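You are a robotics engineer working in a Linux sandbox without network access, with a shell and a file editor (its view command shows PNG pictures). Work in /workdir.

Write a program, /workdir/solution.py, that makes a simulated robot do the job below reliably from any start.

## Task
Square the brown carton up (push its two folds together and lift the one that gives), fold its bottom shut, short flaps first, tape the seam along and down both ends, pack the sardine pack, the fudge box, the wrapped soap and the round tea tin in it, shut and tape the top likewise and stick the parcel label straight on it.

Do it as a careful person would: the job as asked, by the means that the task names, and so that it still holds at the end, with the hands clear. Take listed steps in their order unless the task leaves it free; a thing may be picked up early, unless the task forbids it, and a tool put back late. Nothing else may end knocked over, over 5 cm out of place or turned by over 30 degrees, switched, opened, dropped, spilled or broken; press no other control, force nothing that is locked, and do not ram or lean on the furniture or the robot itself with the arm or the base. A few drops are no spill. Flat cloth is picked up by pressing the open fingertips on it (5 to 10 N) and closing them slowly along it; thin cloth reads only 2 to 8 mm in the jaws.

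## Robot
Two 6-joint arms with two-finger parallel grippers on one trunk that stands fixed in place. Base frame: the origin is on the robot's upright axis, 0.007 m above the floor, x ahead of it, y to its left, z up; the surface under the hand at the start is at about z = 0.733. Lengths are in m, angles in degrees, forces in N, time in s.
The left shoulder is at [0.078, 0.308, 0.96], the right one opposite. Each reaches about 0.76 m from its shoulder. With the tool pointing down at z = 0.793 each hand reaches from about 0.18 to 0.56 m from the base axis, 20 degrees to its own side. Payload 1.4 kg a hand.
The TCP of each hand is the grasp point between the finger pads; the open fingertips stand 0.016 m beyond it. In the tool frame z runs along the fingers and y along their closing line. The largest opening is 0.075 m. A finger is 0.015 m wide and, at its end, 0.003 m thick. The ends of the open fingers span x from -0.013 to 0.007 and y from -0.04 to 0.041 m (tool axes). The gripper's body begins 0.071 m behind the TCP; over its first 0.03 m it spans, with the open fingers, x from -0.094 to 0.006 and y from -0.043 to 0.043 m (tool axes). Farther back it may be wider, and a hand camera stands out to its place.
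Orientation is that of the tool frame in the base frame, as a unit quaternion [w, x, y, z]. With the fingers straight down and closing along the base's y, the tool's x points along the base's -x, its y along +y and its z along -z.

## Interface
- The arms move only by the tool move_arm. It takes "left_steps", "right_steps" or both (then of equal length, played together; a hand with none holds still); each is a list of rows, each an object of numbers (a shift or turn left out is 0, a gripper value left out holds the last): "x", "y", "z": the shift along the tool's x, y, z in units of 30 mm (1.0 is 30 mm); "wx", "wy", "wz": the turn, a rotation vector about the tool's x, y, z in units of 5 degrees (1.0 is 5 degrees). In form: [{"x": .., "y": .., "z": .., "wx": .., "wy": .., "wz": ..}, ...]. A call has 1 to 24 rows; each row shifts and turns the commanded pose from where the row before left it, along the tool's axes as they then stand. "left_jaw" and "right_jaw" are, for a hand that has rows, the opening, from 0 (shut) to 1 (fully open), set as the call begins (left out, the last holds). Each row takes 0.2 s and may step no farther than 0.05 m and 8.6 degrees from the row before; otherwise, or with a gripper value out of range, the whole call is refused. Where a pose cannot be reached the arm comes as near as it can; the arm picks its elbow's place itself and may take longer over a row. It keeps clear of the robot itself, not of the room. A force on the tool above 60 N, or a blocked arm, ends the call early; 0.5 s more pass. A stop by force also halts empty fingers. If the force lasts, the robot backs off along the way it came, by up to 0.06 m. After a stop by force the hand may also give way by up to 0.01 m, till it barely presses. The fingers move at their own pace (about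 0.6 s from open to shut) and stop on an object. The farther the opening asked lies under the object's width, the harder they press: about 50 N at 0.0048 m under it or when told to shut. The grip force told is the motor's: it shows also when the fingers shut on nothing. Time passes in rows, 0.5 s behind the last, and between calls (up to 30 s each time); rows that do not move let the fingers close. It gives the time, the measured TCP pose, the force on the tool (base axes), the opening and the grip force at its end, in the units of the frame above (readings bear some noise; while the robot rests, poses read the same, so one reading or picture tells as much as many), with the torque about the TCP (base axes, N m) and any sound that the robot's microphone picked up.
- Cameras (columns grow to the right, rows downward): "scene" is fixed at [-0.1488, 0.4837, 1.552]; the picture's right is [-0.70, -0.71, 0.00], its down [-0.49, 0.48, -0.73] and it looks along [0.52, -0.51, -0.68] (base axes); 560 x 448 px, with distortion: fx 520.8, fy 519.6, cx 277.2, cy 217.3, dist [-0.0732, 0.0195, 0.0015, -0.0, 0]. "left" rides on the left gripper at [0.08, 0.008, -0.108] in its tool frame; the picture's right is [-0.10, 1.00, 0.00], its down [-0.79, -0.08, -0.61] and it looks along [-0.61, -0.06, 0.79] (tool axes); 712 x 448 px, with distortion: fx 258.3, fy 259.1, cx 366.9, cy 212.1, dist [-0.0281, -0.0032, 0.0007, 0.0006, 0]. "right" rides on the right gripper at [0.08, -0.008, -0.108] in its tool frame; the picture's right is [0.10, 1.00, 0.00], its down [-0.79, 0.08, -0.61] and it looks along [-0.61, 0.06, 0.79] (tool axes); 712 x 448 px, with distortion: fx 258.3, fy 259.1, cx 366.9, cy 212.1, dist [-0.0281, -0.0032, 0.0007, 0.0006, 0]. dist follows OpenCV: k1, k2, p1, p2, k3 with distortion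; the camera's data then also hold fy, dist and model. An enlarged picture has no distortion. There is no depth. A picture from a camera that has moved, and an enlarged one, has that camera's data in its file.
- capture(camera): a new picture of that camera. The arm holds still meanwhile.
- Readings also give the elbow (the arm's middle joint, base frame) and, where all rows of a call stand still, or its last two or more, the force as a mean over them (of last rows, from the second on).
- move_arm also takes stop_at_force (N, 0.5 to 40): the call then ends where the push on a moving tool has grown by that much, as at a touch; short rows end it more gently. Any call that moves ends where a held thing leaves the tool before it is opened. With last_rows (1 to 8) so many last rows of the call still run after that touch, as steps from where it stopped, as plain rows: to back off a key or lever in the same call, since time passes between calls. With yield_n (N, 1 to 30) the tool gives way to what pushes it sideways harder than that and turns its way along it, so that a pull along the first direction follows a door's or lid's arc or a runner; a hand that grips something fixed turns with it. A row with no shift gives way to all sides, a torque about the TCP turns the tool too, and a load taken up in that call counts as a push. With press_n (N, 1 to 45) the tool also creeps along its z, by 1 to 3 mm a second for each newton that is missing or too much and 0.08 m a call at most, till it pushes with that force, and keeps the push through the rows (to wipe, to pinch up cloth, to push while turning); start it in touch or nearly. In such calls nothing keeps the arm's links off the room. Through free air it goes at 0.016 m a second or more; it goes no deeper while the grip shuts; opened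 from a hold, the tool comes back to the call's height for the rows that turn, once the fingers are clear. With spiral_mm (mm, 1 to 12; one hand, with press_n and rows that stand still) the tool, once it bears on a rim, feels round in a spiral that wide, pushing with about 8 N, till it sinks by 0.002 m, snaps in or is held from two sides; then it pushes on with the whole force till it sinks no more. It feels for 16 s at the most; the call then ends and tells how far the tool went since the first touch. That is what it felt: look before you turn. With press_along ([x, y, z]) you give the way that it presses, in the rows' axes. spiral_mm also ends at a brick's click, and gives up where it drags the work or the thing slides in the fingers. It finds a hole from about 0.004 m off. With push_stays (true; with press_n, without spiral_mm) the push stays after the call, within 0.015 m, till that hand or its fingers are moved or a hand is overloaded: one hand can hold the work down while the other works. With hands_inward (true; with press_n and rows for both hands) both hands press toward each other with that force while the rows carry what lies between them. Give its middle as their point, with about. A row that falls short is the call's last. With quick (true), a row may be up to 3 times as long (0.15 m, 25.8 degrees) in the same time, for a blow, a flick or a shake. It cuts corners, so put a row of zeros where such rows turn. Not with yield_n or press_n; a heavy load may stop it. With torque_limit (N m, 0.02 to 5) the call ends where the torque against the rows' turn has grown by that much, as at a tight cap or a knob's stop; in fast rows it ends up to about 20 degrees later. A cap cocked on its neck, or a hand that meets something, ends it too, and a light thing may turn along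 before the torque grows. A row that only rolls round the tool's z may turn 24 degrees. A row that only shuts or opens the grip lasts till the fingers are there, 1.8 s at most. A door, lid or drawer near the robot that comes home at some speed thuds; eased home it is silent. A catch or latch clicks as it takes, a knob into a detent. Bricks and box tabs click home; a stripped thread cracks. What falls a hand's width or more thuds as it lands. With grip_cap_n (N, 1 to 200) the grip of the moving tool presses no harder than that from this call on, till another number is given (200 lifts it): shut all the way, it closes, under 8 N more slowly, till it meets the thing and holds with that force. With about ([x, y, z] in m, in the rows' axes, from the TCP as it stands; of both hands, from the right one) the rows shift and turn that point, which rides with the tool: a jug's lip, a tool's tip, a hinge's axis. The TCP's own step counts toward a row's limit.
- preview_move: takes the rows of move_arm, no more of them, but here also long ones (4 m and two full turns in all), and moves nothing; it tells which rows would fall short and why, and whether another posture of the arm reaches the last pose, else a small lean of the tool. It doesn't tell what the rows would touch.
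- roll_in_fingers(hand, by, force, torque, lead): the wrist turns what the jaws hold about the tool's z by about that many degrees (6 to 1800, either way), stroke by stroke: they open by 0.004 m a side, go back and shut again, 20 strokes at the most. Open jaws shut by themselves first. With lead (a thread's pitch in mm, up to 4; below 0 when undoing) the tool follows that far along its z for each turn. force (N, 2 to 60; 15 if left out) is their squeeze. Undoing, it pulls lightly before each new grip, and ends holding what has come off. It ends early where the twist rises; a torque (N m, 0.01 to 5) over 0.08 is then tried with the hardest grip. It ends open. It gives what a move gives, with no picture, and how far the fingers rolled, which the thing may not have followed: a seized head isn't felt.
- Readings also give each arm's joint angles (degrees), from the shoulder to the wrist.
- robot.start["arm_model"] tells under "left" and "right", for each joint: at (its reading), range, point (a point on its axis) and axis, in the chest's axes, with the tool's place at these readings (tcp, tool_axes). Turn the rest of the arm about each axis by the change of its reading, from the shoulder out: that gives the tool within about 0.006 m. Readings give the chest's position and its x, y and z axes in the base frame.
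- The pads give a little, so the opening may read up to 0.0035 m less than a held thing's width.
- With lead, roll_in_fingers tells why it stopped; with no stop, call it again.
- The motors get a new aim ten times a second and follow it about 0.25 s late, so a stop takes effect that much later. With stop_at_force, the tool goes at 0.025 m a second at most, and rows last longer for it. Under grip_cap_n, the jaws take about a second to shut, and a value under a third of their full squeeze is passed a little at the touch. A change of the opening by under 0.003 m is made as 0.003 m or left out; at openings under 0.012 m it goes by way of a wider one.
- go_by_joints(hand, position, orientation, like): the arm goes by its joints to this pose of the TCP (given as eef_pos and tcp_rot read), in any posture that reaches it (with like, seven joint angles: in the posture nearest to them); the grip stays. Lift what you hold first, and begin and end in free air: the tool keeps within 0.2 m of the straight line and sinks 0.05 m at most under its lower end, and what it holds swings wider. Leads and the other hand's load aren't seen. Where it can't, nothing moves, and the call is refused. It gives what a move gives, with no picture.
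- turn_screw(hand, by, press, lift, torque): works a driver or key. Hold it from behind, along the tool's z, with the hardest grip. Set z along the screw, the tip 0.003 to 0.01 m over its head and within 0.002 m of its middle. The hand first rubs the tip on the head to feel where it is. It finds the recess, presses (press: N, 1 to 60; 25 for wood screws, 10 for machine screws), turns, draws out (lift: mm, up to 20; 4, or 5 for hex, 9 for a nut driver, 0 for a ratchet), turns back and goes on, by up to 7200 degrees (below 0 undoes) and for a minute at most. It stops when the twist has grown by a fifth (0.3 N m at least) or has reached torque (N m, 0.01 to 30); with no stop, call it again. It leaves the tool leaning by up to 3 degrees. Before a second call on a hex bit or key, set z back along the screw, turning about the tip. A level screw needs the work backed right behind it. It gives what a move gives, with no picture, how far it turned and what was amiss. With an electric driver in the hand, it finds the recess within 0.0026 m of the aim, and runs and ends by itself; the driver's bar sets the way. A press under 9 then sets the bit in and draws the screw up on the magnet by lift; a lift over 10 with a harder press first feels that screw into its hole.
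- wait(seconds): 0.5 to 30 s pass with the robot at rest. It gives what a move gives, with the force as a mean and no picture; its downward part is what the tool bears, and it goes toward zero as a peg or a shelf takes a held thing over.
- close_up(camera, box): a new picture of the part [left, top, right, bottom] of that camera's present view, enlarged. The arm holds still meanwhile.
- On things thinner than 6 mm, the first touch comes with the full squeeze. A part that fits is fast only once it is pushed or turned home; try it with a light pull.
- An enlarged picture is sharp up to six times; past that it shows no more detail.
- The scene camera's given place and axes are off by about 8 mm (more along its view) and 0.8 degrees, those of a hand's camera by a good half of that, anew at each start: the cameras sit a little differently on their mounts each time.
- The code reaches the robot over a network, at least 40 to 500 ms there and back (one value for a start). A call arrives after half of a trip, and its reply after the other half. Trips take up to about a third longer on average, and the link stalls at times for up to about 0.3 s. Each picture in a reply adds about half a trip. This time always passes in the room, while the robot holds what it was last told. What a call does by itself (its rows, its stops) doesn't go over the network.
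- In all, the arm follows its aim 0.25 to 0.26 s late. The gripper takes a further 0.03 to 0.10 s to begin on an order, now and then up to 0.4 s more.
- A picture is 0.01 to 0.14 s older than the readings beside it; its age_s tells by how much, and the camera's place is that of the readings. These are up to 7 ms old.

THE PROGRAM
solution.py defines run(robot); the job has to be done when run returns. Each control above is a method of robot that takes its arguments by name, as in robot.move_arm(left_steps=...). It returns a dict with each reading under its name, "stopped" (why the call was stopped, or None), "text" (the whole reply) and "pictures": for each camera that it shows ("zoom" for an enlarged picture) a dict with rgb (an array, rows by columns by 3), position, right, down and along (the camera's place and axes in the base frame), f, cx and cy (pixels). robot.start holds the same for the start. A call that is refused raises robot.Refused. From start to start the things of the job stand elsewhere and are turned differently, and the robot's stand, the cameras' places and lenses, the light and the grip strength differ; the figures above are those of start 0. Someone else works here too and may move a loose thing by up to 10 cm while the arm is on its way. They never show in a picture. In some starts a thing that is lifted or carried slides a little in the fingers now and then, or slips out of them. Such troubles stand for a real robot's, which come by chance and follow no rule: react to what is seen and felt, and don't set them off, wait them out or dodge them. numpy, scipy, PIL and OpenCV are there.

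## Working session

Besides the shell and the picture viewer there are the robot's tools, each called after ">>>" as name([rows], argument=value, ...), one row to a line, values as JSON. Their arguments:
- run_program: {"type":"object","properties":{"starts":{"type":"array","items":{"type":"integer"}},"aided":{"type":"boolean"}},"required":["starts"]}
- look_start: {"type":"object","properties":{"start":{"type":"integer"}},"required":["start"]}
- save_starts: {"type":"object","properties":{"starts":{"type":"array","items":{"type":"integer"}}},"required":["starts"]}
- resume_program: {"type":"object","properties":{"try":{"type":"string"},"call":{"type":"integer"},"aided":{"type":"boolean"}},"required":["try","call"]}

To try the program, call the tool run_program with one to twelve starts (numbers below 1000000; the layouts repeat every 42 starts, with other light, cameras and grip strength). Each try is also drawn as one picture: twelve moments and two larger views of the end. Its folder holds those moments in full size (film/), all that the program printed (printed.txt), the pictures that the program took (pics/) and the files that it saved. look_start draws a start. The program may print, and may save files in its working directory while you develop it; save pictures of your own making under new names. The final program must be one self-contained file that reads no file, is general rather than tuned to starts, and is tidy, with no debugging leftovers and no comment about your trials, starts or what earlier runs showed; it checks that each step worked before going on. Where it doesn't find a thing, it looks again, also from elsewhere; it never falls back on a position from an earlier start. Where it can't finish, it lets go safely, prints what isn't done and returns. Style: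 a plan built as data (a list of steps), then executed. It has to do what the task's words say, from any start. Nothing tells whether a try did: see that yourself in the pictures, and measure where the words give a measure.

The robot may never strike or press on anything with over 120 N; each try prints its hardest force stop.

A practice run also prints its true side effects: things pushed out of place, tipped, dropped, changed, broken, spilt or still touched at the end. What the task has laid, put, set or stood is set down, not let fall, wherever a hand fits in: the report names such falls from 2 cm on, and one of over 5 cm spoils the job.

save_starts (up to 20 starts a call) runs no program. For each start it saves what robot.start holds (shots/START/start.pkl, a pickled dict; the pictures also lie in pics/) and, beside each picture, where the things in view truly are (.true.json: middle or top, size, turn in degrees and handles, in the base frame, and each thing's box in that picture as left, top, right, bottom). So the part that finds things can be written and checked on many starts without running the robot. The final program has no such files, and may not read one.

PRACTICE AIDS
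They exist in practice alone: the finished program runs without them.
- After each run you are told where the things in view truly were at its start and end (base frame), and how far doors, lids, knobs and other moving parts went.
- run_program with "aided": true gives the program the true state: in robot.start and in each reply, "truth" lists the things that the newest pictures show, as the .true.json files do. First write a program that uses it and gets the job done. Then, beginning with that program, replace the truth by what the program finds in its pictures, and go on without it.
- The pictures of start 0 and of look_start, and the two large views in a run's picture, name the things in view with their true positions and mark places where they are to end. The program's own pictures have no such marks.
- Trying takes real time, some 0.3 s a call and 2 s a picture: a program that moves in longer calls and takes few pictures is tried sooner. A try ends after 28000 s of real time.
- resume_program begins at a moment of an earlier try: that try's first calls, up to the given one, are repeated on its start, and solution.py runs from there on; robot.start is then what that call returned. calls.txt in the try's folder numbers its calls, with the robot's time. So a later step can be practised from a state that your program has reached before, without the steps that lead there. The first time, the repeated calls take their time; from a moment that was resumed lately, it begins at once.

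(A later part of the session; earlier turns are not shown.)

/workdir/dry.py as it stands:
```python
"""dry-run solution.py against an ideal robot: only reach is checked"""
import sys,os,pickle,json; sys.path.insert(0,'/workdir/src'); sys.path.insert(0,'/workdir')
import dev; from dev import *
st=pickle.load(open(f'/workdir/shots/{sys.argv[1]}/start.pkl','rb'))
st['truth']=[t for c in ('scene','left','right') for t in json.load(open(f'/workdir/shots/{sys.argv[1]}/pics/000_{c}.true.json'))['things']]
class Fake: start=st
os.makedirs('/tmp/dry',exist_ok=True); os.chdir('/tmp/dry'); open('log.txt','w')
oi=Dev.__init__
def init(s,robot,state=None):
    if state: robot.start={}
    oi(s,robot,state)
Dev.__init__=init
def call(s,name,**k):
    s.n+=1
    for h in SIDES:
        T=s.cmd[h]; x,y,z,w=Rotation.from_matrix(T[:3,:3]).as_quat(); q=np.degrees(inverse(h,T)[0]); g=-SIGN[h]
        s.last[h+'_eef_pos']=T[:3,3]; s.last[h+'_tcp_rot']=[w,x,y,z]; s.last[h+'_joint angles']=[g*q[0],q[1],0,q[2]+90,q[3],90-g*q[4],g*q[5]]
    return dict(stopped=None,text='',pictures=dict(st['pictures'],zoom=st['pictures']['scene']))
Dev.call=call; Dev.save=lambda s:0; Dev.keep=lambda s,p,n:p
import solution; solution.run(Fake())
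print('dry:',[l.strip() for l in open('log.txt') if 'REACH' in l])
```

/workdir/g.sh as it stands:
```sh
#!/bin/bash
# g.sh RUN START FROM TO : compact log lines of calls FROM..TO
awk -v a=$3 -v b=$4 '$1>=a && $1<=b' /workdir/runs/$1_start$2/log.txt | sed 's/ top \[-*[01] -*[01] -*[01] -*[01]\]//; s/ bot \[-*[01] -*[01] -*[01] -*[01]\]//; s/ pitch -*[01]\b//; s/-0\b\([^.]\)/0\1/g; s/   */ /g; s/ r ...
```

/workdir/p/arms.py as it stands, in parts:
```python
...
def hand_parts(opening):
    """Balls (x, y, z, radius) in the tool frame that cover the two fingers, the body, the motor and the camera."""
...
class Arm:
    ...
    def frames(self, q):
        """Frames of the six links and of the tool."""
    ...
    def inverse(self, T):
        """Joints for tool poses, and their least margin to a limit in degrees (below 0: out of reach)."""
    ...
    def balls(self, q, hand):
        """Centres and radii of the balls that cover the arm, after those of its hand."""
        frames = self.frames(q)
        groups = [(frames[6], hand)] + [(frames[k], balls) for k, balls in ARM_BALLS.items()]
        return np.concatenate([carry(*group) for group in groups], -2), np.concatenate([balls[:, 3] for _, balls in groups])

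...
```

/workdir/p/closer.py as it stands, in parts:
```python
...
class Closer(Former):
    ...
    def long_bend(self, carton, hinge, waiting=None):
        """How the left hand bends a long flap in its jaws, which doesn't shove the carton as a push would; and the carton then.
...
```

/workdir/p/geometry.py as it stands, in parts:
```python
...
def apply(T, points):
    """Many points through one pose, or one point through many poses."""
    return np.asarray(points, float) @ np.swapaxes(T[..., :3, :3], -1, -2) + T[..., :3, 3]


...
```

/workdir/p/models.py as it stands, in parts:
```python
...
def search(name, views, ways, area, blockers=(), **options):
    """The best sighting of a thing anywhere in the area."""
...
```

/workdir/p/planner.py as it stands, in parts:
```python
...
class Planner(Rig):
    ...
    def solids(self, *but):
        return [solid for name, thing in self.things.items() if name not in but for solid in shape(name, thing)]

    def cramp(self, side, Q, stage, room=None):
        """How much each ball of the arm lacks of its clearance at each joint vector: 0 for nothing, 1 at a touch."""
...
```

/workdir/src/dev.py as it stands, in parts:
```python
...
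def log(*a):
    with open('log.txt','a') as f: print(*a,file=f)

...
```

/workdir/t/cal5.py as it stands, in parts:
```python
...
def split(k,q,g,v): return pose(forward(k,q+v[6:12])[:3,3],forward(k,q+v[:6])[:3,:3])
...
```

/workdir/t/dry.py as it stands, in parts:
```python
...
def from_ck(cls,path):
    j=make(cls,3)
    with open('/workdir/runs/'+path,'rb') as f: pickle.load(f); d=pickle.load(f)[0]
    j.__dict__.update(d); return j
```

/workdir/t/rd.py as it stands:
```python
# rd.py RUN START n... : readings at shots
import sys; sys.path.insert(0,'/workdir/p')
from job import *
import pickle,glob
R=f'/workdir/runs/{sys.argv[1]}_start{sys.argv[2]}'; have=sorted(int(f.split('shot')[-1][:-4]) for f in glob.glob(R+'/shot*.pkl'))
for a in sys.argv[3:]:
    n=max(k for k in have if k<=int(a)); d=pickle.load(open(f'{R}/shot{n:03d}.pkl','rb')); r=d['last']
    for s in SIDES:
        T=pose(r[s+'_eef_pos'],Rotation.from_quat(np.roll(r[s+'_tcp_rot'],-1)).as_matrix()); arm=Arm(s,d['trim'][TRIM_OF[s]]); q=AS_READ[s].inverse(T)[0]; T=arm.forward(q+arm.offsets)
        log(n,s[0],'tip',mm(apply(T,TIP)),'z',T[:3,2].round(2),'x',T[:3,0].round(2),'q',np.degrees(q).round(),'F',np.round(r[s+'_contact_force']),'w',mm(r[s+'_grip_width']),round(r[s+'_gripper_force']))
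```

View /workdir/v/a.png

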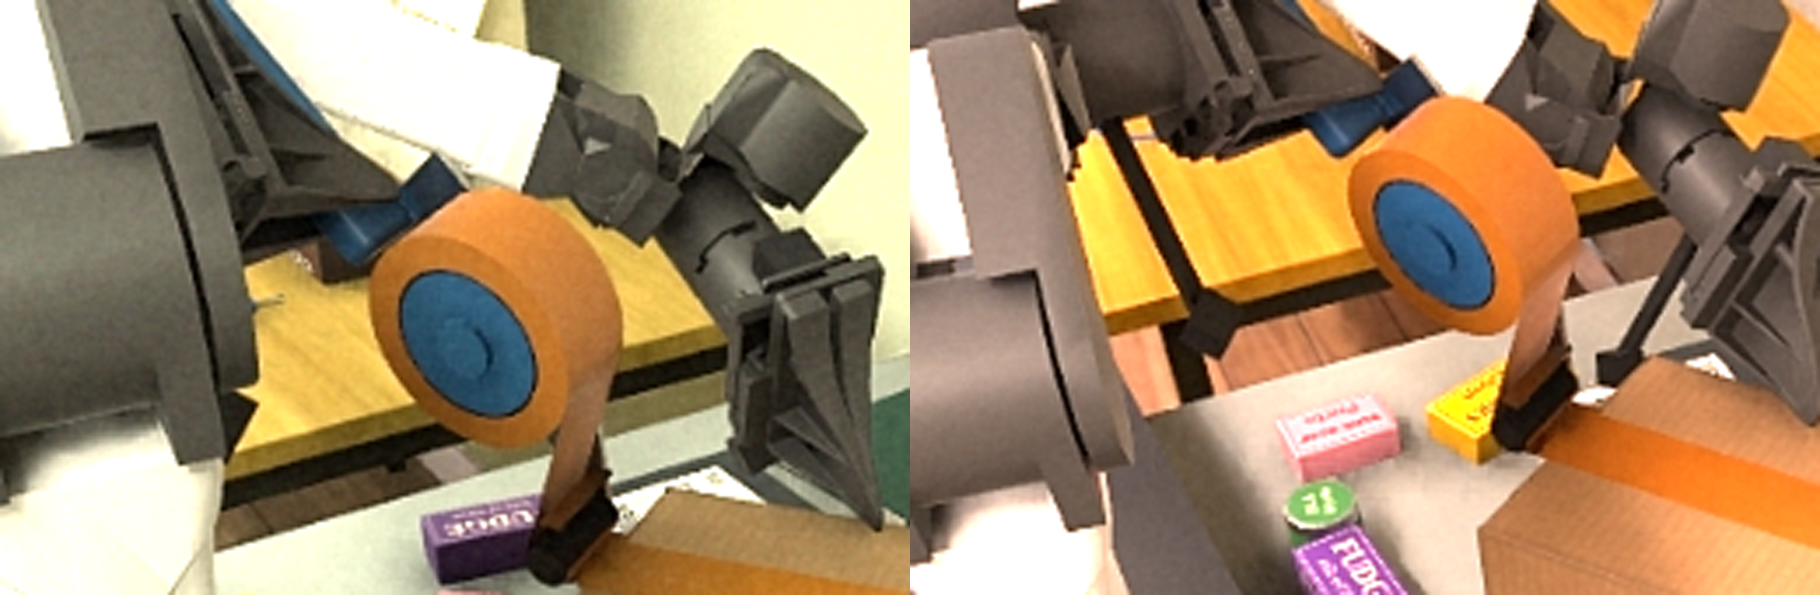

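```bash
cd /workdir && ./g.sh 086 0 905 950; python3 t/rd.py 086 0 930 938 941; cat p/turner.py
```

```text
905 push 8 2.97 (([-4 6 -5] [-2 3 -4]) ([2 3 1] [2 2 -6]))
906 push 8 3.6 (([-4 6 -5] [-3 4 -5]) ([2 3 1] [2 2 -6]))
907 (116 116) TRUE [391 -200 50] yaw 116 c 90 top [107 1 115 0]
914 see 0.81/0.81 550 [392 -202 50] yaw 116 c 90 top [62 1 67 0] ERR [1 -3 0] 0
914 STEP 17 fold_short | sim 1272 wall 1394 cpu 89
920 see 0.81/0.81 551 [392 -202 50] yaw 116 c 90 top [62 0 67 0] ERR [1 -3 0] 0
920 long (back top) ((left 3.14 margin 6 lack [0 0.3 0 0 0.5 0] q [-66 8 36 -24 2 -2]) (right 3.99 margin 34 lack [0 0.9 0 0.9] q [3 21 15 54 46 74]))
926 see 0.83/0.83 318 [392 -200 51] yaw 116 c 90 top [63 1 69 0] ERR [1 0 1] -0.6
935 call move_arm None (the right forearm leant on something, up to 5 N)
936 call move_arm None (the right forearm leant on something, up to 6 N)
937 call move_arm None (the right forearm leant on something, up to 6 N)
939 (bent 3 [-2 0 0] [0 -2 -5]) TRUE [390 -200 50] yaw 116 c 90 top [89 71 89 -1]
942 see 0.80/0.80 224 [392 -202 51] yaw 116 c 90 top [89 70 88 -1] ERR [2 -2 1] 0.1
926 l tip [271 -154 960] z [0.41 -0.85 -0.34] x [-0.16 0.3 -0.94] q [-66 8 37 -27 2 -1] F [1 -0 -5] w 50 0
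926 r tip [339 -340 940] z [0.36 0.71 -0.61] x [0.65 0.27 0.71] q [-47 8 37 64 48 84] F [3 -5 -0] w 0 35
926 l tip [271 -154 960] z [0.41 -0.85 -0.34] x [-0.16 0.3 -0.94] q [-66 8 37 -27 2 -1] F [1 -0 -5] w 50 0
926 r tip [339 -340 940] z [0.36 0.71 -0.61] x [0.65 0.27 0.71] q [-47 8 37 64 48 84] F [3 -5 -0] w 0 35
941 l tip [334 -140 857] z [0.12 -0.99 -0.11] x [-0.94 -0.08 -0.32] q [-42 48 34 -75 -40 -65] F [-5 3 9] w 3 50
941 r tip [407 -127 937] z [-0.05 0.72 -0.69] x [-0.31 0.64 0.7] q [3 22 14 50 47 71] F [-0 -0 -4] w 0 35
from closer import *

# ---------------------------------------------------------------- moving the carton between both hands

CLAMP = 11

# Held at this point of its short walls, the carton swings open end up and hangs aslant. It needs this height to swing.
PIVOT, SWING = np.array([0, 0.022, 0.039]), 0.172


class Turner(Closer):
    """Moves the carton, once its folded flaps have stiffened it, clamped between the shut fingertips."""

    def clamp_for(self, cartons, pivot):
        """The best way for both hands to press on the short walls, at this point of them, while the carton goes through these states."""
        solids, choices, others = self.solids("carton"), [], ()
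        for side in SIDES:
            normals = [SIGN[side] * seam_frame(carton)[:3, 0] for carton in cartons]
            facing = normals[0] @ ANY_TURN
            stages = []
            for carton, normal in zip(cartons, normals):
                turns = rot(Z, heading(normal) - heading(normals[0])) @ ANY_TURN
                poses = tip_at(apply(carton.pose, pivot) + (LENGTH + CARD) / 2 * normal, turns) @ pose(np.tanh(8 * facing) * [0.008, 0.003, 0])
                stages.append(Stage(poses, 0, solids, shape("carton", carton)))
            before, after = (Stage(pose(0.045 * normals[n]) @ stages[n].poses, 0, solids + stages[n].touched) for n in (0, -1))
            stages = [before, *stages, after]
            stages[:len(others)] = [stage._replace(other=q) for stage, q in zip(stages, others)]
            choices.append(self.choose(side, stages, 3 * (facing[:, 2] + 0.75) ** 2))
            others = self.arms[side].inverse(choices[-1].poses)[0]
        return choices

    def clamp_through(self, cartons, choices):
        """Clamp the carton, take it through its states, and let it go."""
        self.come_to(choices)
        self.check_still(cartons[0], 0.008)
        self.creep({c.side: blend(c.poses[0], c.poses[1], np.array([0.75])) for c in choices}, 0.003, 2, 4, speed=0.06)
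        self.move({c.side: c.poses[1] for c in choices}, GENTLY)
        for n, carton in enumerate(cartons):
            along, aloft = seam_frame(carton)[:3, 0], 0 < n < len(cartons) - 1 and not self.packed
            self.load = {side: Load(weight=aloft * CARTON_WEIGHT / 2) for side in SIDES}
            self.creep({c.side: c.poses[n + 1] for c in choices}, 0.006, 1 + (n > 0), 4, speed=0.05, rest=3,
                       push={side: -SIGN[side] * CLAMP * along for side in SIDES})
            self.things["carton"] = carton
            self.shoot("scene")  #D
            peek("truth", (mm(carton.pose[:3, 3] - self.table * Z), [(mm(self.lag(s)), self.effort(s).round()) for s in SIDES]))  #D
            if np.linalg.norm(self.point("left") - self.point("right")) < LENGTH - 0.025:
                raise Failed("the carton slipped from between the hands")
        self.ease(*SIDES)
        self.move({c.side: c.poses[-1] for c in choices}, 0.06)
        self.step_back()

    def shift(self, carton, places, costs, further_cost=lambda there: 0):
        """Move the carton by the best of these poses: packed, it is slid; standing on its flaps, it is lifted."""
        def plan(n):
            goal = places[n] @ carton.pose
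            way = blend(carton.pose, goal, np.array([0.5])) if self.packed else pose(0.012 * Z) @ blend(carton.pose, goal, np.array([0, 1]))
            cartons = [carton._replace(pose=P) for P in (carton.pose, *way, goal)]
            choices = self.clamp_for(cartons, -0.005 * Z if self.packed else np.sign(goal[2, 2]) * 0.012 * Z)
            return max(FAIR, *(c.cost for c in choices)) - FAIR + further_cost(cartons[-1]), (cartons, choices)

        cartons, choices = cheapest_of(costs, plan, 25)[1]
        log("   shift", why(*choices), mm(cartons[-1].pose[:2, 3]), heading(cartons[-1].pose[:3, 0]))  #D
        self.clamp_through(cartons, choices)
        far, turned = gap(self.watch().pose, cartons[-1].pose)
        if far > 0.02 or turned > 4.5:
            raise Failed("the carton is not where it was put")

    def set_handy(self, attempt, yaw):
        """Move the carton to where the hands can best work on it, with its length at this heading, unless it stands about so."""
        carton = self.watch()
        places, cost = self.work_spots([carton], yaw, 0.0125)
        log("   handy", cost[0], cost.min())  #D
        if cost[0] > cost.min() + 0.6 + 0.5 * attempt:
            self.shift(carton, places, cost)

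    def turn_over(self, attempt):
        """Lift the carton by its open end, so that it swings round, and set it down on its taped bottom."""
        carton = self.watch()
        if carton.pose[2, 2] > 0.9:
            return
        upright = resting(carton._replace(pose=ground(carton.pose, 0)), self.table)
        places, cost = self.work_spots([upright])

        def plan(n):
            goal, way = places[n // 2] @ upright.pose, (1, -1)[n % 2]
            pivot, edge = PIVOT * [1, way, 1], np.array([0, -way * (WIDTH + CARD) / 2, -(HEIGHT + CARD) / 2])
            landing = goal @ pose(edge, rot(X, way * np.array([38, 26, 13, 0]))) @ pose(-edge)
            swings = pose([*apply(carton.pose, pivot)[:2], self.table + SWING], upright.pose[:3, :3] @ rot(X, way * np.array([32, -10, 80, 120]))) @ pose(-pivot)
            cartons = [carton._replace(pose=P) for P in (carton.pose, swings[0], pose(0.02 * Z) @ landing[0], *landing)]
            choices = self.clamp_for(cartons, pivot)
            room = self.crowding(np.r_[swings, landing], shape("carton", carton._replace(pose=pose())), self.solids("carton"), 0.025, 1).max()
            return room + sum(c.cost for c in choices), (cartons, choices)

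        cost, (cartons, choices) = cheapest_of(np.repeat(cost, 2) + np.random.default_rng(attempt).uniform(0, 0.3, 2 * len(cost)), plan, 10)
        log("   turn", cost, why(*choices), mm(cartons[-1].pose[:2, 3]), heading(cartons[-1].pose[:3, 0]))  #D
        self.clamp_through(cartons, choices)
        if self.find_carton().pose[2, 2] < 0.9:
            raise Failed("the carton did not land on its bottom")
```

```bash
cd /workdir && cat p/closer.py
```

```text
from former import *

# ---------------------------------------------------------------- folding the flaps shut

# What it takes at a fingertip to fold a short flap and a long one.
FLAP_FORCES = 3.5, 6.5

# A long flap keeps the short ones down when it is half shut. Two that are no more than ajar can be pressed shut with one open hand.
HALF_SHUT, AJAR = 50, 40

# The middle of the fingers' slanting backs, in the tool frame.
BACKS = np.array([-0.048, 0, -0.0235])


def spring_back(most):
    """The angle at which a flap comes to rest after it was folded this far."""
    return 0.66 * (most - 12)


def seam_frame(carton):
    """A level frame in the middle of the upper end's shut face, with x along the seam towards the robot's left."""
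    along = unit(carton.pose[:3, 0] * [1, 1, 0])
    middle = np.mean([carton_plates(carton)[wall].pose[:3, 3] for wall in WALLS], 0) + (HEIGHT + CARD) / 2 * Z
    return pose(middle, axes(Z, along * np.sign(along @ [-0.5, 0.87, 0])))


def touching(plate, points, turns):
    """Tool poses with the shut tips at points on a plate, backed off till the hand just touches it; and by how far."""
    balls, poses = np.vstack(hand_parts(0)), tip_at(apply(plate.pose, points), turns)
    local = carry(inv(plate.pose) @ poses, balls)
    over = (np.abs(local[..., 0]) < plate.half[0] + 0.004) & (np.abs(local[..., 2]) < plate.half[2] + 0.006)
    back = np.where(over, plate.half[1] + balls[:, 3] - local[..., 1], 0).max(-1)
    return pose(back[..., None] * plate.pose[:3, 1]) @ poses, back


class Closer(Former):
    """Folds an end of the carton shut."""

    def stroke(self, side, hinge, cartons, turns, spots, prefer, others, swept=()):
        """The best way for a hand to come to a flap and push it through the carton's states, while the other arm takes these postures.

        Of the turns, one is picked for the stroke's second half, and then another to begin with."""
        plates = [carton_plates(carton) for carton in cartons]
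        flaps, solids, count = [P.pop(hinge) for P in plates], self.solids("carton"), len(cartons)
        plates[-1].update(enumerate(swept))

        def stages_for(numbers, runs, spots):
            poses, backs = zip(*[touching(flaps[n], spots, R) for n, R in zip(numbers, runs)])
            stages = [Stage(P, 0, solids, list(plates[n].values()), other=others[n]) for n, P in zip(numbers, poses)]
            return stages, (np.array(backs) ** 2).mean(0) / 0.015 ** 2

        stages, cost = stages_for(range(count // 2 + 1, count), [turns] * count, spots)
        best = self.choose(side, stages, prefer + cost).index
        swing = logm(turns[best].T @ turns)
        near = np.flatnonzero((np.linalg.norm(swing, axis=1) < 1) & (spots == spots[best]).all(1))
        shares = np.clip(1.2 - 1.2 * np.arange(count) / (count // 2 + 1), 0, 1)
        stages, cost = stages_for(range(count), [turns[best] @ expm(share * swing[near]) for share in shares], spots[best])
        outward = flaps[0].pose[:3, 1]
        coming = [Stage(pose(0.03 * outward + 0.05 * Z) @ stages[0].poses, 0, solids + shape("carton", cartons[0]), other=others[0]),
                  stages[0]._replace(poses=pose(0.015 * outward) @ stages[0].poses)]
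        return self.choose(side, coming + stages, 0.5 * (prefer[near] + prefer[best]) + cost + (swing[near] ** 2).sum(1))

    def short_strokes(self, carton, end, most):
        """The hands push the short flaps towards each other at their middles, which leaves the carton square and in place."""
        along, plates = seam_frame(carton)[:3, 0], carton_plates(carton)
        hinges = [(wall, end) for wall in sorted(SHORT, key=lambda wall: -plates[wall].pose[:3, 3] @ along)]
        cartons = [bent(carton, dict(zip(hinges, pair))) for pair in np.linspace([angle(carton, hinge) for hinge in hinges], most, 9)]
        choices, others, spots = [], [None] * 9, np.tile((0.06 - FLAP / 2) * Z, (len(ANY_TURN), 1))
        for side, hinge in zip(SIDES, hinges):
            choices.append(self.stroke(side, hinge, cartons, ANY_TURN, spots, np.zeros(len(spots)), others))
            others = self.arms[side].inverse(choices[-1].poses[2:])[0]
        return hinges, cartons, choices

    def bridge(self, carton, hinge, others):
        """The right hand's way to hold both short flaps down with its fingers' slanting backs, while the left one bends a long flap."""
        S = seam_frame(carton)
        aside = -carton_plates(carton)[hinge[0]].pose[:3, 1]
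        lean, twist, off = grid(range(-12, 13, 4), range(-20, 21, 4), (0.014, 0.02, 0.026, 0.032, 0.038)).T
        turns = S[:3, :3] @ rot(Z, 180 + twist) @ rot(X, lean) @ rot(Y, 225)
        down = pose(S[:3, 3] + off[:, None] * aside - 0.001 * Z - turns @ BACKS, turns)
        held = carton_plates(bent(carton, {hinge: HALF_SHUT}))
        stages = [Stage(P, 0, self.solids("carton"), [held[wall, hinge[1]] for wall in LONG], other=q) for q in others for P in (pose(0.1 * Z) @ down, down)]
        return self.choose("right", stages, (twist / 30) ** 2 + (lean / 25) ** 2)

    def long_bend(self, carton, hinge, waiting=None):
        """How the left hand bends a long flap in its jaws, which doesn't shove the carton as a push would; and the carton then.

        The right hand holds the short flaps down, unless it is waiting in the given posture on the other long flap."""
        carton = bent(carton, {(wall, hinge[1]): 90 for wall in SHORT})
        if angle(carton, hinge) > AJAR - 8:
            return [], carton
        cartons = [bent(carton, {hinge: a}) for a in (*np.linspace(angle(carton, hinge), HALF_SHUT, 3), HALF_SHUT + 21)]
        if flap_angles(carton, LONG, hinge[1]).max() > 20:
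            return [self.pinch_for("left", hinge, cartons, [waiting] * 5, slip_out=True)], cartons[-1]
        waiting = self.arms["right"].inverse(self.bridge(carton, hinge, [None]).poses[1])[0]
        pinch = self.pinch_for("left", hinge, cartons, [waiting] * 4, slip_out=True)
        return [pinch, self.bridge(carton, hinge, self.arms["left"].inverse(pinch.poses[[1, 3]])[0])], cartons[-1]

    def long_stroke(self, carton, hinge, other=None):
        """The right tip's way to shut a bent long flap, leaving room for the other one to follow; and the carton's states."""
        cartons, along = [bent(carton, {hinge: a}) for a in np.linspace(angle(carton, hinge), 91, 3)], seam_frame(carton)[:3, 0]
        turns, off = np.tile(ANY_TURN, (3, 1, 1)), np.repeat([0.01, -0.015, -0.04], len(ANY_TURN))
        spots = np.outer(off * np.sign(carton_plates(carton)[hinge].pose[:3, 0] @ along), X) + (0.064 - FLAP / 2) * Z
        prefer, facing = 8 * np.maximum(0, 0.4 - turns[:, :, 2] @ along) ** 2 + ((off + 0.02) / 0.05) ** 2, (LONG[hinge[0] == LONG[0]], hinge[1])
        swept = [carton_plates(bent(carton, {facing: a}))[facing] for a in (35, 55, 75) if a > angle(carton, facing)]
        return self.stroke("right", hinge, cartons, turns, spots, prefer, [other, None, None], swept), cartons

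    def long_cost(self, carton, hinges):
        """What it costs to fold the long flaps in this order. One that is bent already should come first."""
        cost, waiting = max(0, angle(carton, hinges[1]) - angle(carton, hinges[0]) - 5) / 2, None
        for hinge in hinges:
            choices, carton = self.long_bend(carton, hinge, waiting)
            stroke, (*_, carton) = self.long_stroke(carton, hinge)
            cost, waiting = cost + sum(choice.cost for choice in choices + [stroke]), self.arms["right"].inverse(stroke.poses[-1])[0]
        return cost

    def push_flaps(self, hinges, cartons, ways):
        """Take the hands along their ways, a pose for each state of the carton, and push as hard as their flaps need."""
        hinges, force = dict(zip(ways, hinges)), FLAP_FORCES[hinges[0][0] in LONG]
        for n, carton in enumerate(cartons[1:], 1):
            inward = {side: -carton_plates(carton)[hinge].pose[:3, 1] for side, hinge in hinges.items()}
            for _ in range(4):
                self.creep({side: way[n] for side, way in ways.items()}, 0.005, 2, 6, inward, speed=0.06, push={side: force * inward[side] for side in ways})
                behind = np.mean([self.lag(side) @ inward[side] for side in ways])
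                log("     push", n, force, [(mm(self.lag(k)), self.effort(k).round()) for k in ways])  #D
                force = np.clip(force + 200 * behind, 2, 14)
                if behind < (0.003 if carton is cartons[-1] else 0.008):
                    rest = {hinge: max(spring_back(angle(carton, hinge)), angle(self.carton, hinge)) for hinge in hinges.values()}
                    self.things["carton"] = bent(self.carton, rest)
                    break
            if n % 2 == (len(cartons) - 1) % 2:  #D
                self.shoot("scene", corners(shape("carton", carton)))  #D
                peek("truth", ([round(angle(carton, h)) for h in hinges.values()]))  #D
            if behind > 0.015:
                self.move({side: way[n::-1] for side, way in ways.items()})
                raise Failed("a flap does not give")

    def crease_short(self, attempt):
        """Bend the short bottom flaps in between the long ones, held in the jaws: a push on them would flatten the carton again."""
        for hinge in ((wall, "bottom") for wall in SHORT):
            carton = self.watch()
            if angle(carton, hinge) < 24:
                cartons = [bent(carton, {hinge: a}) for a in (angle(carton, hinge), 25, 42, 57, 33)]
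                choice = cheapest(self.pinch_for(side, hinge, cartons) for side in SIDES)
                log("   crease", why(choice))  #D
                self.make_way(choice)
                self.pinch(carton, [choice])
                self.creep({choice.side: choice.poses[2:5]}, 0.003, 2, 4, speed=0.07, push={choice.side: -Z})
                self.wait(2)
                self.shoot("scene")  #D
                peek("truth", (mm(self.lag(choice.side)), self.effort(choice.side).round()))  #D
                self.move({choice.side: choice.poses[5]}, 0.07)
                self.things["carton"] = cartons[-1]
                self.let_go([choice])
        if flap_angles(self.watch(), SHORT, "bottom").min() < 22:
            raise Failed("a short flap did not stay bent")

    def fold_short(self, attempt, end):
        """Fold the short flaps in, and on beyond shut, so that they spring back as little as may be."""
        carton = self.watch()
        if flap_angles(carton, SHORT, end).min() < 62:
            hinges, cartons, choices = self.short_strokes(carton, end, 132 if end == "bottom" else 116)
            log("   short", why(*choices))  #D
            self.come_to(choices)
            self.check_still(carton)
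            self.move({c.side: c.poses[1] for c in choices})
            self.creep({c.side: c.poses[2] for c in choices}, 0.003, 2, 4, speed=0.06)
            self.push_flaps(hinges, cartons, {c.side: c.poses[2:] for c in choices})
            self.wait(2)
            back = [n for n, c in enumerate(cartons, 2) if angle(c, hinges[0]) > 90][::-1]
            self.move({c.side: [*c.poses[back], self.drawn_back(c.side, c.poses[back[-1]], 0.11)] for c in choices})
            self.step_back()
            if flap_angles(self.watch(), SHORT, end).min() < 60 - 3 * attempt:
                raise Failed("the short flaps sprang back too far")

    def let_rise(self, hinge):
        """Take the right tip off a long flap, along the way on which that springs back."""
        rise = np.array([(0.002, 0.017), (0.009, 0.033), (0.02, 0.05)]) @ [carton_plates(self.carton)[hinge[0]].pose[:3, 1], Z]
        self.bias["right"] = np.zeros(6)
        self.move({"right": self.hand("right")}, rest=1)
        self.move({"right": pose(rise) @ self.hand("right")}, 0.06)
        self.things["carton"] = bent(self.carton, {hinge: spring_back(90)})
        self.move({"right": self.drawn_back("right", self.hand("right"), 0.04)})

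    def shut_long(self, hinge, held):
        """Fold a long flap, and leave the right tip on it. That tip may be holding the other one down at first."""
        carton = self.carton
        choices, after = self.long_bend(carton, hinge, held and self.joints("right"))
        log("   long", hinge, why(*choices))  #D
        if choices:
            pinch = choices[0]
            if not held:
                self.make_way(pinch)
            self.pinch(carton, [pinch])
            for bridge in choices[1:]:
                self.come_to([bridge])
                self.creep({"right": bridge.poses[1]}, 0.003, 3, 5, speed=0.07, push={"right": -2 * Z})
                self.creep({"left": pinch.poses[2:4]}, 0.004, 2, 5, speed=0.05, push={"left": -5 * Z})
                self.move({"right": bridge.poses[0]})
            self.creep({"left": pinch.poses[2 * len(choices):5]}, 0.004, 2, 5, speed=0.05, push={"left": -5 * Z})
            self.shoot("scene", corners(shape("carton", carton)))  #D
            peek("truth", ("bent", mm(self.opening("left")), mm(self.lag("left")), self.effort("left").round()))  #D
            self.things["carton"] = after
        if held:
            self.let_rise(held)
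        if angle(self.watch(free=()), hinge) < angle(after, hinge) - 14:
            raise Failed("a long flap did not bend")
        stroke, cartons = self.long_stroke(self.carton, hinge, self.joints("left"))
        self.come_to([stroke])
        self.move({"right": stroke.poses[1]})
        self.creep({"right": stroke.poses[2]}, 0.003, 2, 4, speed=0.06)
        if choices:
            self.move({"right": stroke.poses[2]}, rest=1, push={"right": -7 * Z})
            self.release("left", LOOSE)
            self.move({"left": self.hand("left") @ inv(pinch.poses[-2]) @ pinch.poses[-1]})
        self.push_flaps([hinge], cartons, {"right": stroke.poses[2:]})
        self.move({"right": stroke.poses[-1]}, rest=4, push={"right": -9 * Z})
        self.things["carton"] = bent(self.carton, {hinge: 90})

    def fold_long(self, attempt, end):
        """Fold the long flaps over the short ones."""
        carton = self.watch()
        if flap_angles(carton, LONG, end).min() < AJAR:
            first, second = min(([(wall, end) for wall in walls] for walls in (LONG, LONG[::-1])), key=lambda hinges: self.long_cost(carton, hinges))
            self.shut_long(first, None)
            self.shut_long(second, first)
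            self.let_rise(second)
            self.step_back()
            if flap_angles(self.watch(), LONG, end).min() < AJAR:
                raise Failed("the long flaps sprang back too far")
```

```bash
cd /workdir && grep -n "def work_spots" -A22 p/former.py; grep -n "TAPING\|FOLDING" p/*.py | head; ./g.sh 086 4 259 323 | cut -c1-170
```

```text
270:    def work_spots(self, cartons, yaw=FOLDING, step=0.02, yaws=None, but=()):
271-        """Moves for the standing carton in these states, and what each costs for lack of room and of reach. The first leaves it in place."""
272-        B = sheared(cartons[0], 90).pose
273-        steps = np.r_[[[*(B[:2, 3] - WORK_SPOT), heading(B[:3, 0])]], grid(*[np.arange(-4, 5) * step] * 2, yaws or yaw + np.arange(-3, 4) * 200 * step)]
274-        places = pose(np.c_[WORK_SPOT + steps[:, :2], np.zeros(len(steps))], rot(Z, wrap(steps[:, 2] - steps[0, 2], 180))) @ pose(-B[:3, 3] * [1, 1, 0])
275-        unhandy = ((steps[:, :2] / 0.045) ** 2).sum(1) + np.minimum((wrap(steps[:, 2] - yaw, 180) / 6) ** 2, 4)
276-        return places, np.max([self.crowding(places, shape("carton", c), self.solids("carton", *but), 0.045, 0.03) for c in cartons], 0) + unhandy * min(1, 0.02 / step) ** 2
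277-
278-    def pinch(self, carton, choices):
279-        self.come_to(choices, (PINCH, PINCH))
280-        self.check_still(carton)
281-        self.creep({c.side: c.poses[1] for c in choices}, 0.004, 2, 5)
282-        for c in choices:
283-            if not 0.0012 < self.grip(c.side, 0) < 0.0065:
284-                raise Failed("the jaws missed the flap")
285-
286-    def take_through(self, cartons, choices, numbers):
287-        """Take the pinched carton through those of its states."""
288-        for n in numbers:
289-            self.things["carton"], landing = cartons[n], n == len(cartons) - 1
290-            for c in choices:
291-                middle = apply(inv(c.poses[n + 1]), sheared(cartons[n], 90).pose[:3, 3]) if len(choices) == 1 else TIP
292-                self.load[c.side] = Load(weight=0 if landing else CARTON_WEIGHT / len(choices), middle=middle)
p/former.py:16:WORK_SPOT, FOLDING, TAPING = np.array([0.41, -0.2]), 116, 123
p/former.py:270:    def work_spots(self, cartons, yaw=FOLDING, step=0.02, yaws=None, but=()):
p/former.py:318:        places, cost = self.work_spots([sheared(standing, SPRUNG, 1)], FOLDING, 0.04, range(58, 150, 15))
p/job.py:94:    Step("set the carton handy for taping", Job.set_handy, [TAPING]),
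p/job.py:99:    Step("set the carton handy for folding", Job.set_handy, [FOLDING]),
p/job.py:102:    Step("set the carton handy for taping", Job.set_handy, [TAPING]),
p/labeller.py:56:            self.shift(carton, *self.work_spots([carton], TAPING, 0.03), lambda there: 2 * self.label_way(there, True).cost)
259 see 0.84/0.84 574 [402 -174 134] yaw 120 c 87 top [1 2 -1 -1] bot [32 -7 31 3] ERR [3 0 0] -0.4 [0 0 1 -1 -1 1 -1 0 2]
259 STEP 5 crease_short | sim 462 wall 488 cpu 41
265 see 0.84/0.84 583 [402 -174 134] yaw 120 c 88 top [1 2 -1 -1] bot [32 -7 30 2] ERR [3 0 0] -0.4 [0 1 1 -1 -1 1 -1 0 2]
265 short ((l 0.3) (r 1))
272 see 0.90/0.90 551 [401 -172 135] yaw 120 c 87 top [1 2 0 -1] bot [32 -6 30 1] ERR [2 1 1] 0
276 push 1 3.5 (([-1 1 1] [1 -2 -2]) ([5 -3 5] [-2 1 0]))
277 push 2 2.64 (([-1 -4 -3] [1 -2 -3]) ([1 4 -2] [-1 2 -2]))
278 (57 56) TRUE [399 -173 134] yaw 120 c 87 top [0 2 0 1] bot [56 -6 52 0]
279 push 3 3.34 (([0 -5 -5] [1 -2 -4]) ([2 4 -2] [-1 2 -3]))
281 push 4 4.21 (([2 -4 -9] [2 -3 -7]) ([1 3 -1] [0 1 -3]))
282 (82 81) TRUE [399 -173 134] yaw 120 c 87 top [0 2 0 0] bot [72 -6 81 -1]
284 push 5 5.35 (([0 -5 -16] [2 -4 -11]) ([0 4 -10] [0 1 -9]))
286 push 5 7.9 (([1 -5 -16] [2 -4 -15]) ([-1 4 -9] [0 1 -11]))
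288 push 5 10.3 (([1 -5 -14] [2 -4 -16]) ([-1 4 -8] [0 1 -13]))
290 push 5 12.5 (([2 -4 -10] [1 -3 -19]) ([-1 4 -8] [1 1 -15]))
291 strain left:(107 19) right:(59 7) 2
292 strain left:(121 22) right:(61 8) 1
292 push 6 14 (([-1 -8 -17] [0 -1 -21]) ([-4 2 -16] [3 -1 -21]))
293 strain left:(121 22) right:(62 9) 1
294 strain left:(129 23) right:(63 9) 1
294 push 6 14 (([-5 -10 -8] [-2 -2 -22]) ([-11 1 -14] [2 -1 -20]))
295 strain left:(128 23) right:(63 10) 1
296 strain left:(126 23) right:(66 11) 1
296 push 6 14 (([-6 -10 -10] [-2 -2 -21]) ([-10 0 -14] [2 0 -20]))
297 lag [17 -18 62] [-4 4 -2]
297 FAILED fold_short the left hand was held up (fold_short:168 push_flaps:123 creep:177 move:172 play:159)
300 at failure TRUE [410 -167 133] yaw 120 c 88 top [0 2 0 -7] bot [159 -6 96 -1]
310 see 0.79/0.79 526 [385 -162 135] yaw 116 c 88 bot [62 -7 48 -1] ERR [2 0 1] -0.7 [1 1 0 0 -1 -36 -1 -49 1]
316 see 0.78/0.78 533 [385 -162 135] yaw 116 c 88 bot [65 -8 41 0] ERR [2 0 1] -0.6 [0 0 0 0 -1 -32 -2 -56 1]
319 see 0.78/0.78 541 [385 -162 135] yaw 116 c 88 bot [65 -8 38 0] ERR [2 0 1] -0.6 [0 0 -1 0 -1 -32 -2 -59 1]
322 see 0.78/0.78 539 [385 -162 135] yaw 116 c 88 bot [66 -8 39 0] ERR [2 0 1] -0.6 [0 0 -1 0 -1 -31 -2 -58 1]
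322 STEP 5 crease_short | sim 524 wall 566 cpu 55
```

```bash
cd /workdir && python3 - <<'E'
import glob,re
for f in sorted(glob.glob('runs/0[6-8]*/log.txt')):
    L=open(f).read().split('\n'); 
    for i,l in enumerate(L):
        if ' short (' in l:
            F=[];c=''
            for m in L[i+1:]:
                if 'STEP' in m or 'FAILED' in m: break
                if ' push ' in m: F.append(float(m.split()[3]))
                if 'TRUE' in m: c+=' '+re.search(r' c (\d+)',m).group(1)
            print(f[5:16],l.split()[0],max(F+[0]),len(F),c,m[:40])
E
cd t; cat > fl9.py <<'E'
from dry import *
from job import *
j=from_ck(Job,'086_start0/ck0914.pkl')
(p,b),after=j.long_bend(j.carton,('back','top'))
print(p.cost,b.cost,WHYS[b.cost])
for ql in j.arms['left'].inverse(p.poses[[1,3]])[0]:
  qr=j.arms['right'].inverse(b.poses[1])[0]
  print(np.degrees(ql).round(),np.degrees(qr).round())
  cl,rl=j.arms['left'].balls(ql,np.vstack(hand_parts(0))); cr,rr=j.arms['right'].balls(qr,np.vstack(hand_parts(0)))
  D=np.linalg.norm(cl[:,None]-cr,axis=2)-rl[:,None]-rr
  for k in np.argsort(D.ravel())[:4]: a,c=np.unravel_index(k,D.shape); print('  ',a-48,c-48,mm(D[a,c]))
  F=j.arms['right'].frames(qr)[2]; print(mm(apply(inv(F),cl[-10:])).tolist())
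  print(j.cramp('right',qr,Stage(b.poses[1],0,j.solids('carton'))).round(1))
E
python3 fl9.py
```

```text
060_start3/ 204 0 0  29 12 3 222 FAILED fold_short a flap does not gi
061_start3/ 204 0 0  82 71 62 62 62 70 78 255 FAILED fold_short the short flaps sp
062_start3/ 246 0 0  86 88 87 87 275 STEP 6 fold_short | sim 430 wall 92 
064_start3/ 246 5.27 8  86 87 88 88 278 FAILED the short flaps sprang back t
064_start3/ 281 4.0 8  88 88 88 88 311 FAILED the short flaps sprang back t
065_start3/ 246 5.49 8  86 88 88 88 277 STEP 6 fold_short | sim 431 wall 32 
080_start3/ 803 5.52 8  90 90 90 90 838 STEP 17 fold_short | sim 1113 wall 2
082_start3/ 799 5.8 9  90 90 90 90 834 STEP 17 fold_short | sim 1111 wall 1
084_start0/ 317 4.89 8  86 88 88 88 349 STEP 6 fold_short | sim 617 wall 130
084_start3/ 345 5.6 8  86 87 88 87 375 STEP 6 fold_short | sim 657 wall 138
084_start3/ 945 4.38 8  88 88 88 88 977 STEP 17 fold_short | sim 1513 wall 2
084_start5/ 361 14.0 22  84 84 85 416 FAILED fold_short a flap does not gi
084_start5/ 447 3.5 8  90 90 90 90 480 STEP 6 fold_short | sim 808 wall 148
084_start6/ 276 6.82 8  87 87 88 87 308 STEP 6 fold_short | sim 542 wall 127
084_start6/ 952 5.16 8  88 88 88 88 988 STEP 17 fold_short | sim 1499 wall 2
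086_start0/ 296 5.4 8  86 87 88 88 327 STEP 6 fold_short | sim 506 wall 543
086_start0/ 876 4.59 10  90 90 90 90 914 STEP 17 fold_short | sim 1272 wall 1
086_start2/ 455 4.54 8  87 88 88 88 487 STEP 6 fold_short | sim 748 wall 735
086_start2/ 1054 4.77 8  90 90 90 90 1088 STEP 17 fold_short | sim 1564 wall 
086_start4/ 265 14.0 11  87 87 297 FAILED fold_short the left hand was 
086_start4/ 328 3.5 8  88 88 88 88 363 STEP 6 fold_short | sim 588 wall 606
086_start8/ 422 4.41 8  89 89 88 88 454 STEP 6 fold_short | sim 612 wall 660
3.136855094409141 3.9460650478238644 ('right', np.float64(3.95), 'margin', 34, 'lack', array([0. , 0.9, 0. , 0.9]), 'q', array([ 3., 21., 15., 54., 46., 74.]))
[-66.  19.  39. -38.   2.  -2.] [ 3. 33. 24. 33. 46. 74.]
   -40 -11 95.0
   -37 -11 96.0
   -43 -11 99.0
   -47 -24 99.0
[[68.0, 567.0, -203.0], [21.0, 547.0, -163.0], [-30.0, 526.0, -120.0], [-76.0, 506.0, -80.0], [-44.0, 429.0, -66.0], [4.0, 399.0, -85.0], [53.0, 369.0, -103.0], [106.0, 337.0, -124.0], [84.0, 294.0, -90.0], [97.0, 253.0, -80.0]]
[0. 0. 0. 0. 0. 0. 0. 0. 0. 0. 0. 0. 0. 0. 0. 0. 0. 0. 0. 0. 0. 0. 0. 0. 0. 0. 0. 0. 0. 0. 0. 0. 0. 0. 0. 0. 0. 0. 0. 0. 0. 0. 0. 0. 0. 0. 0. 0.]
[-47.  34.  38. -56. -32. -44.] [ 3. 33. 24. 33. 46. 74.]
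   -45 -32 68.0
   -45 -30 69.0
   -43 -32 70.0
   -43 -34 71.0
[[86.0, 563.0, -189.0], [53.0, 535.0, -140.0], [19.0, 506.0, -87.0], [-13.0, 479.0, -38.0], [45.0, 421.0, -18.0], [99.0, 406.0, -39.0], [153.0, 392.0, -60.0], [212.0, 376.0, -83.0], [193.0, 344.0, -38.0], [211.0, 309.0, -15.0]]
[0. 0. 0. 0. 0. 0. 0. 0. 0. 0. 0. 0. 0. 0. 0. 0. 0. 0. 0. 0. 0. 0. 0. 0. 0. 0. 0. 0. 0. 0. 0. 0. 0. 0. 0. 0. 0. 0. 0. 0. 0. 0. 0. 0. 0. 0. 0. 0.]
```

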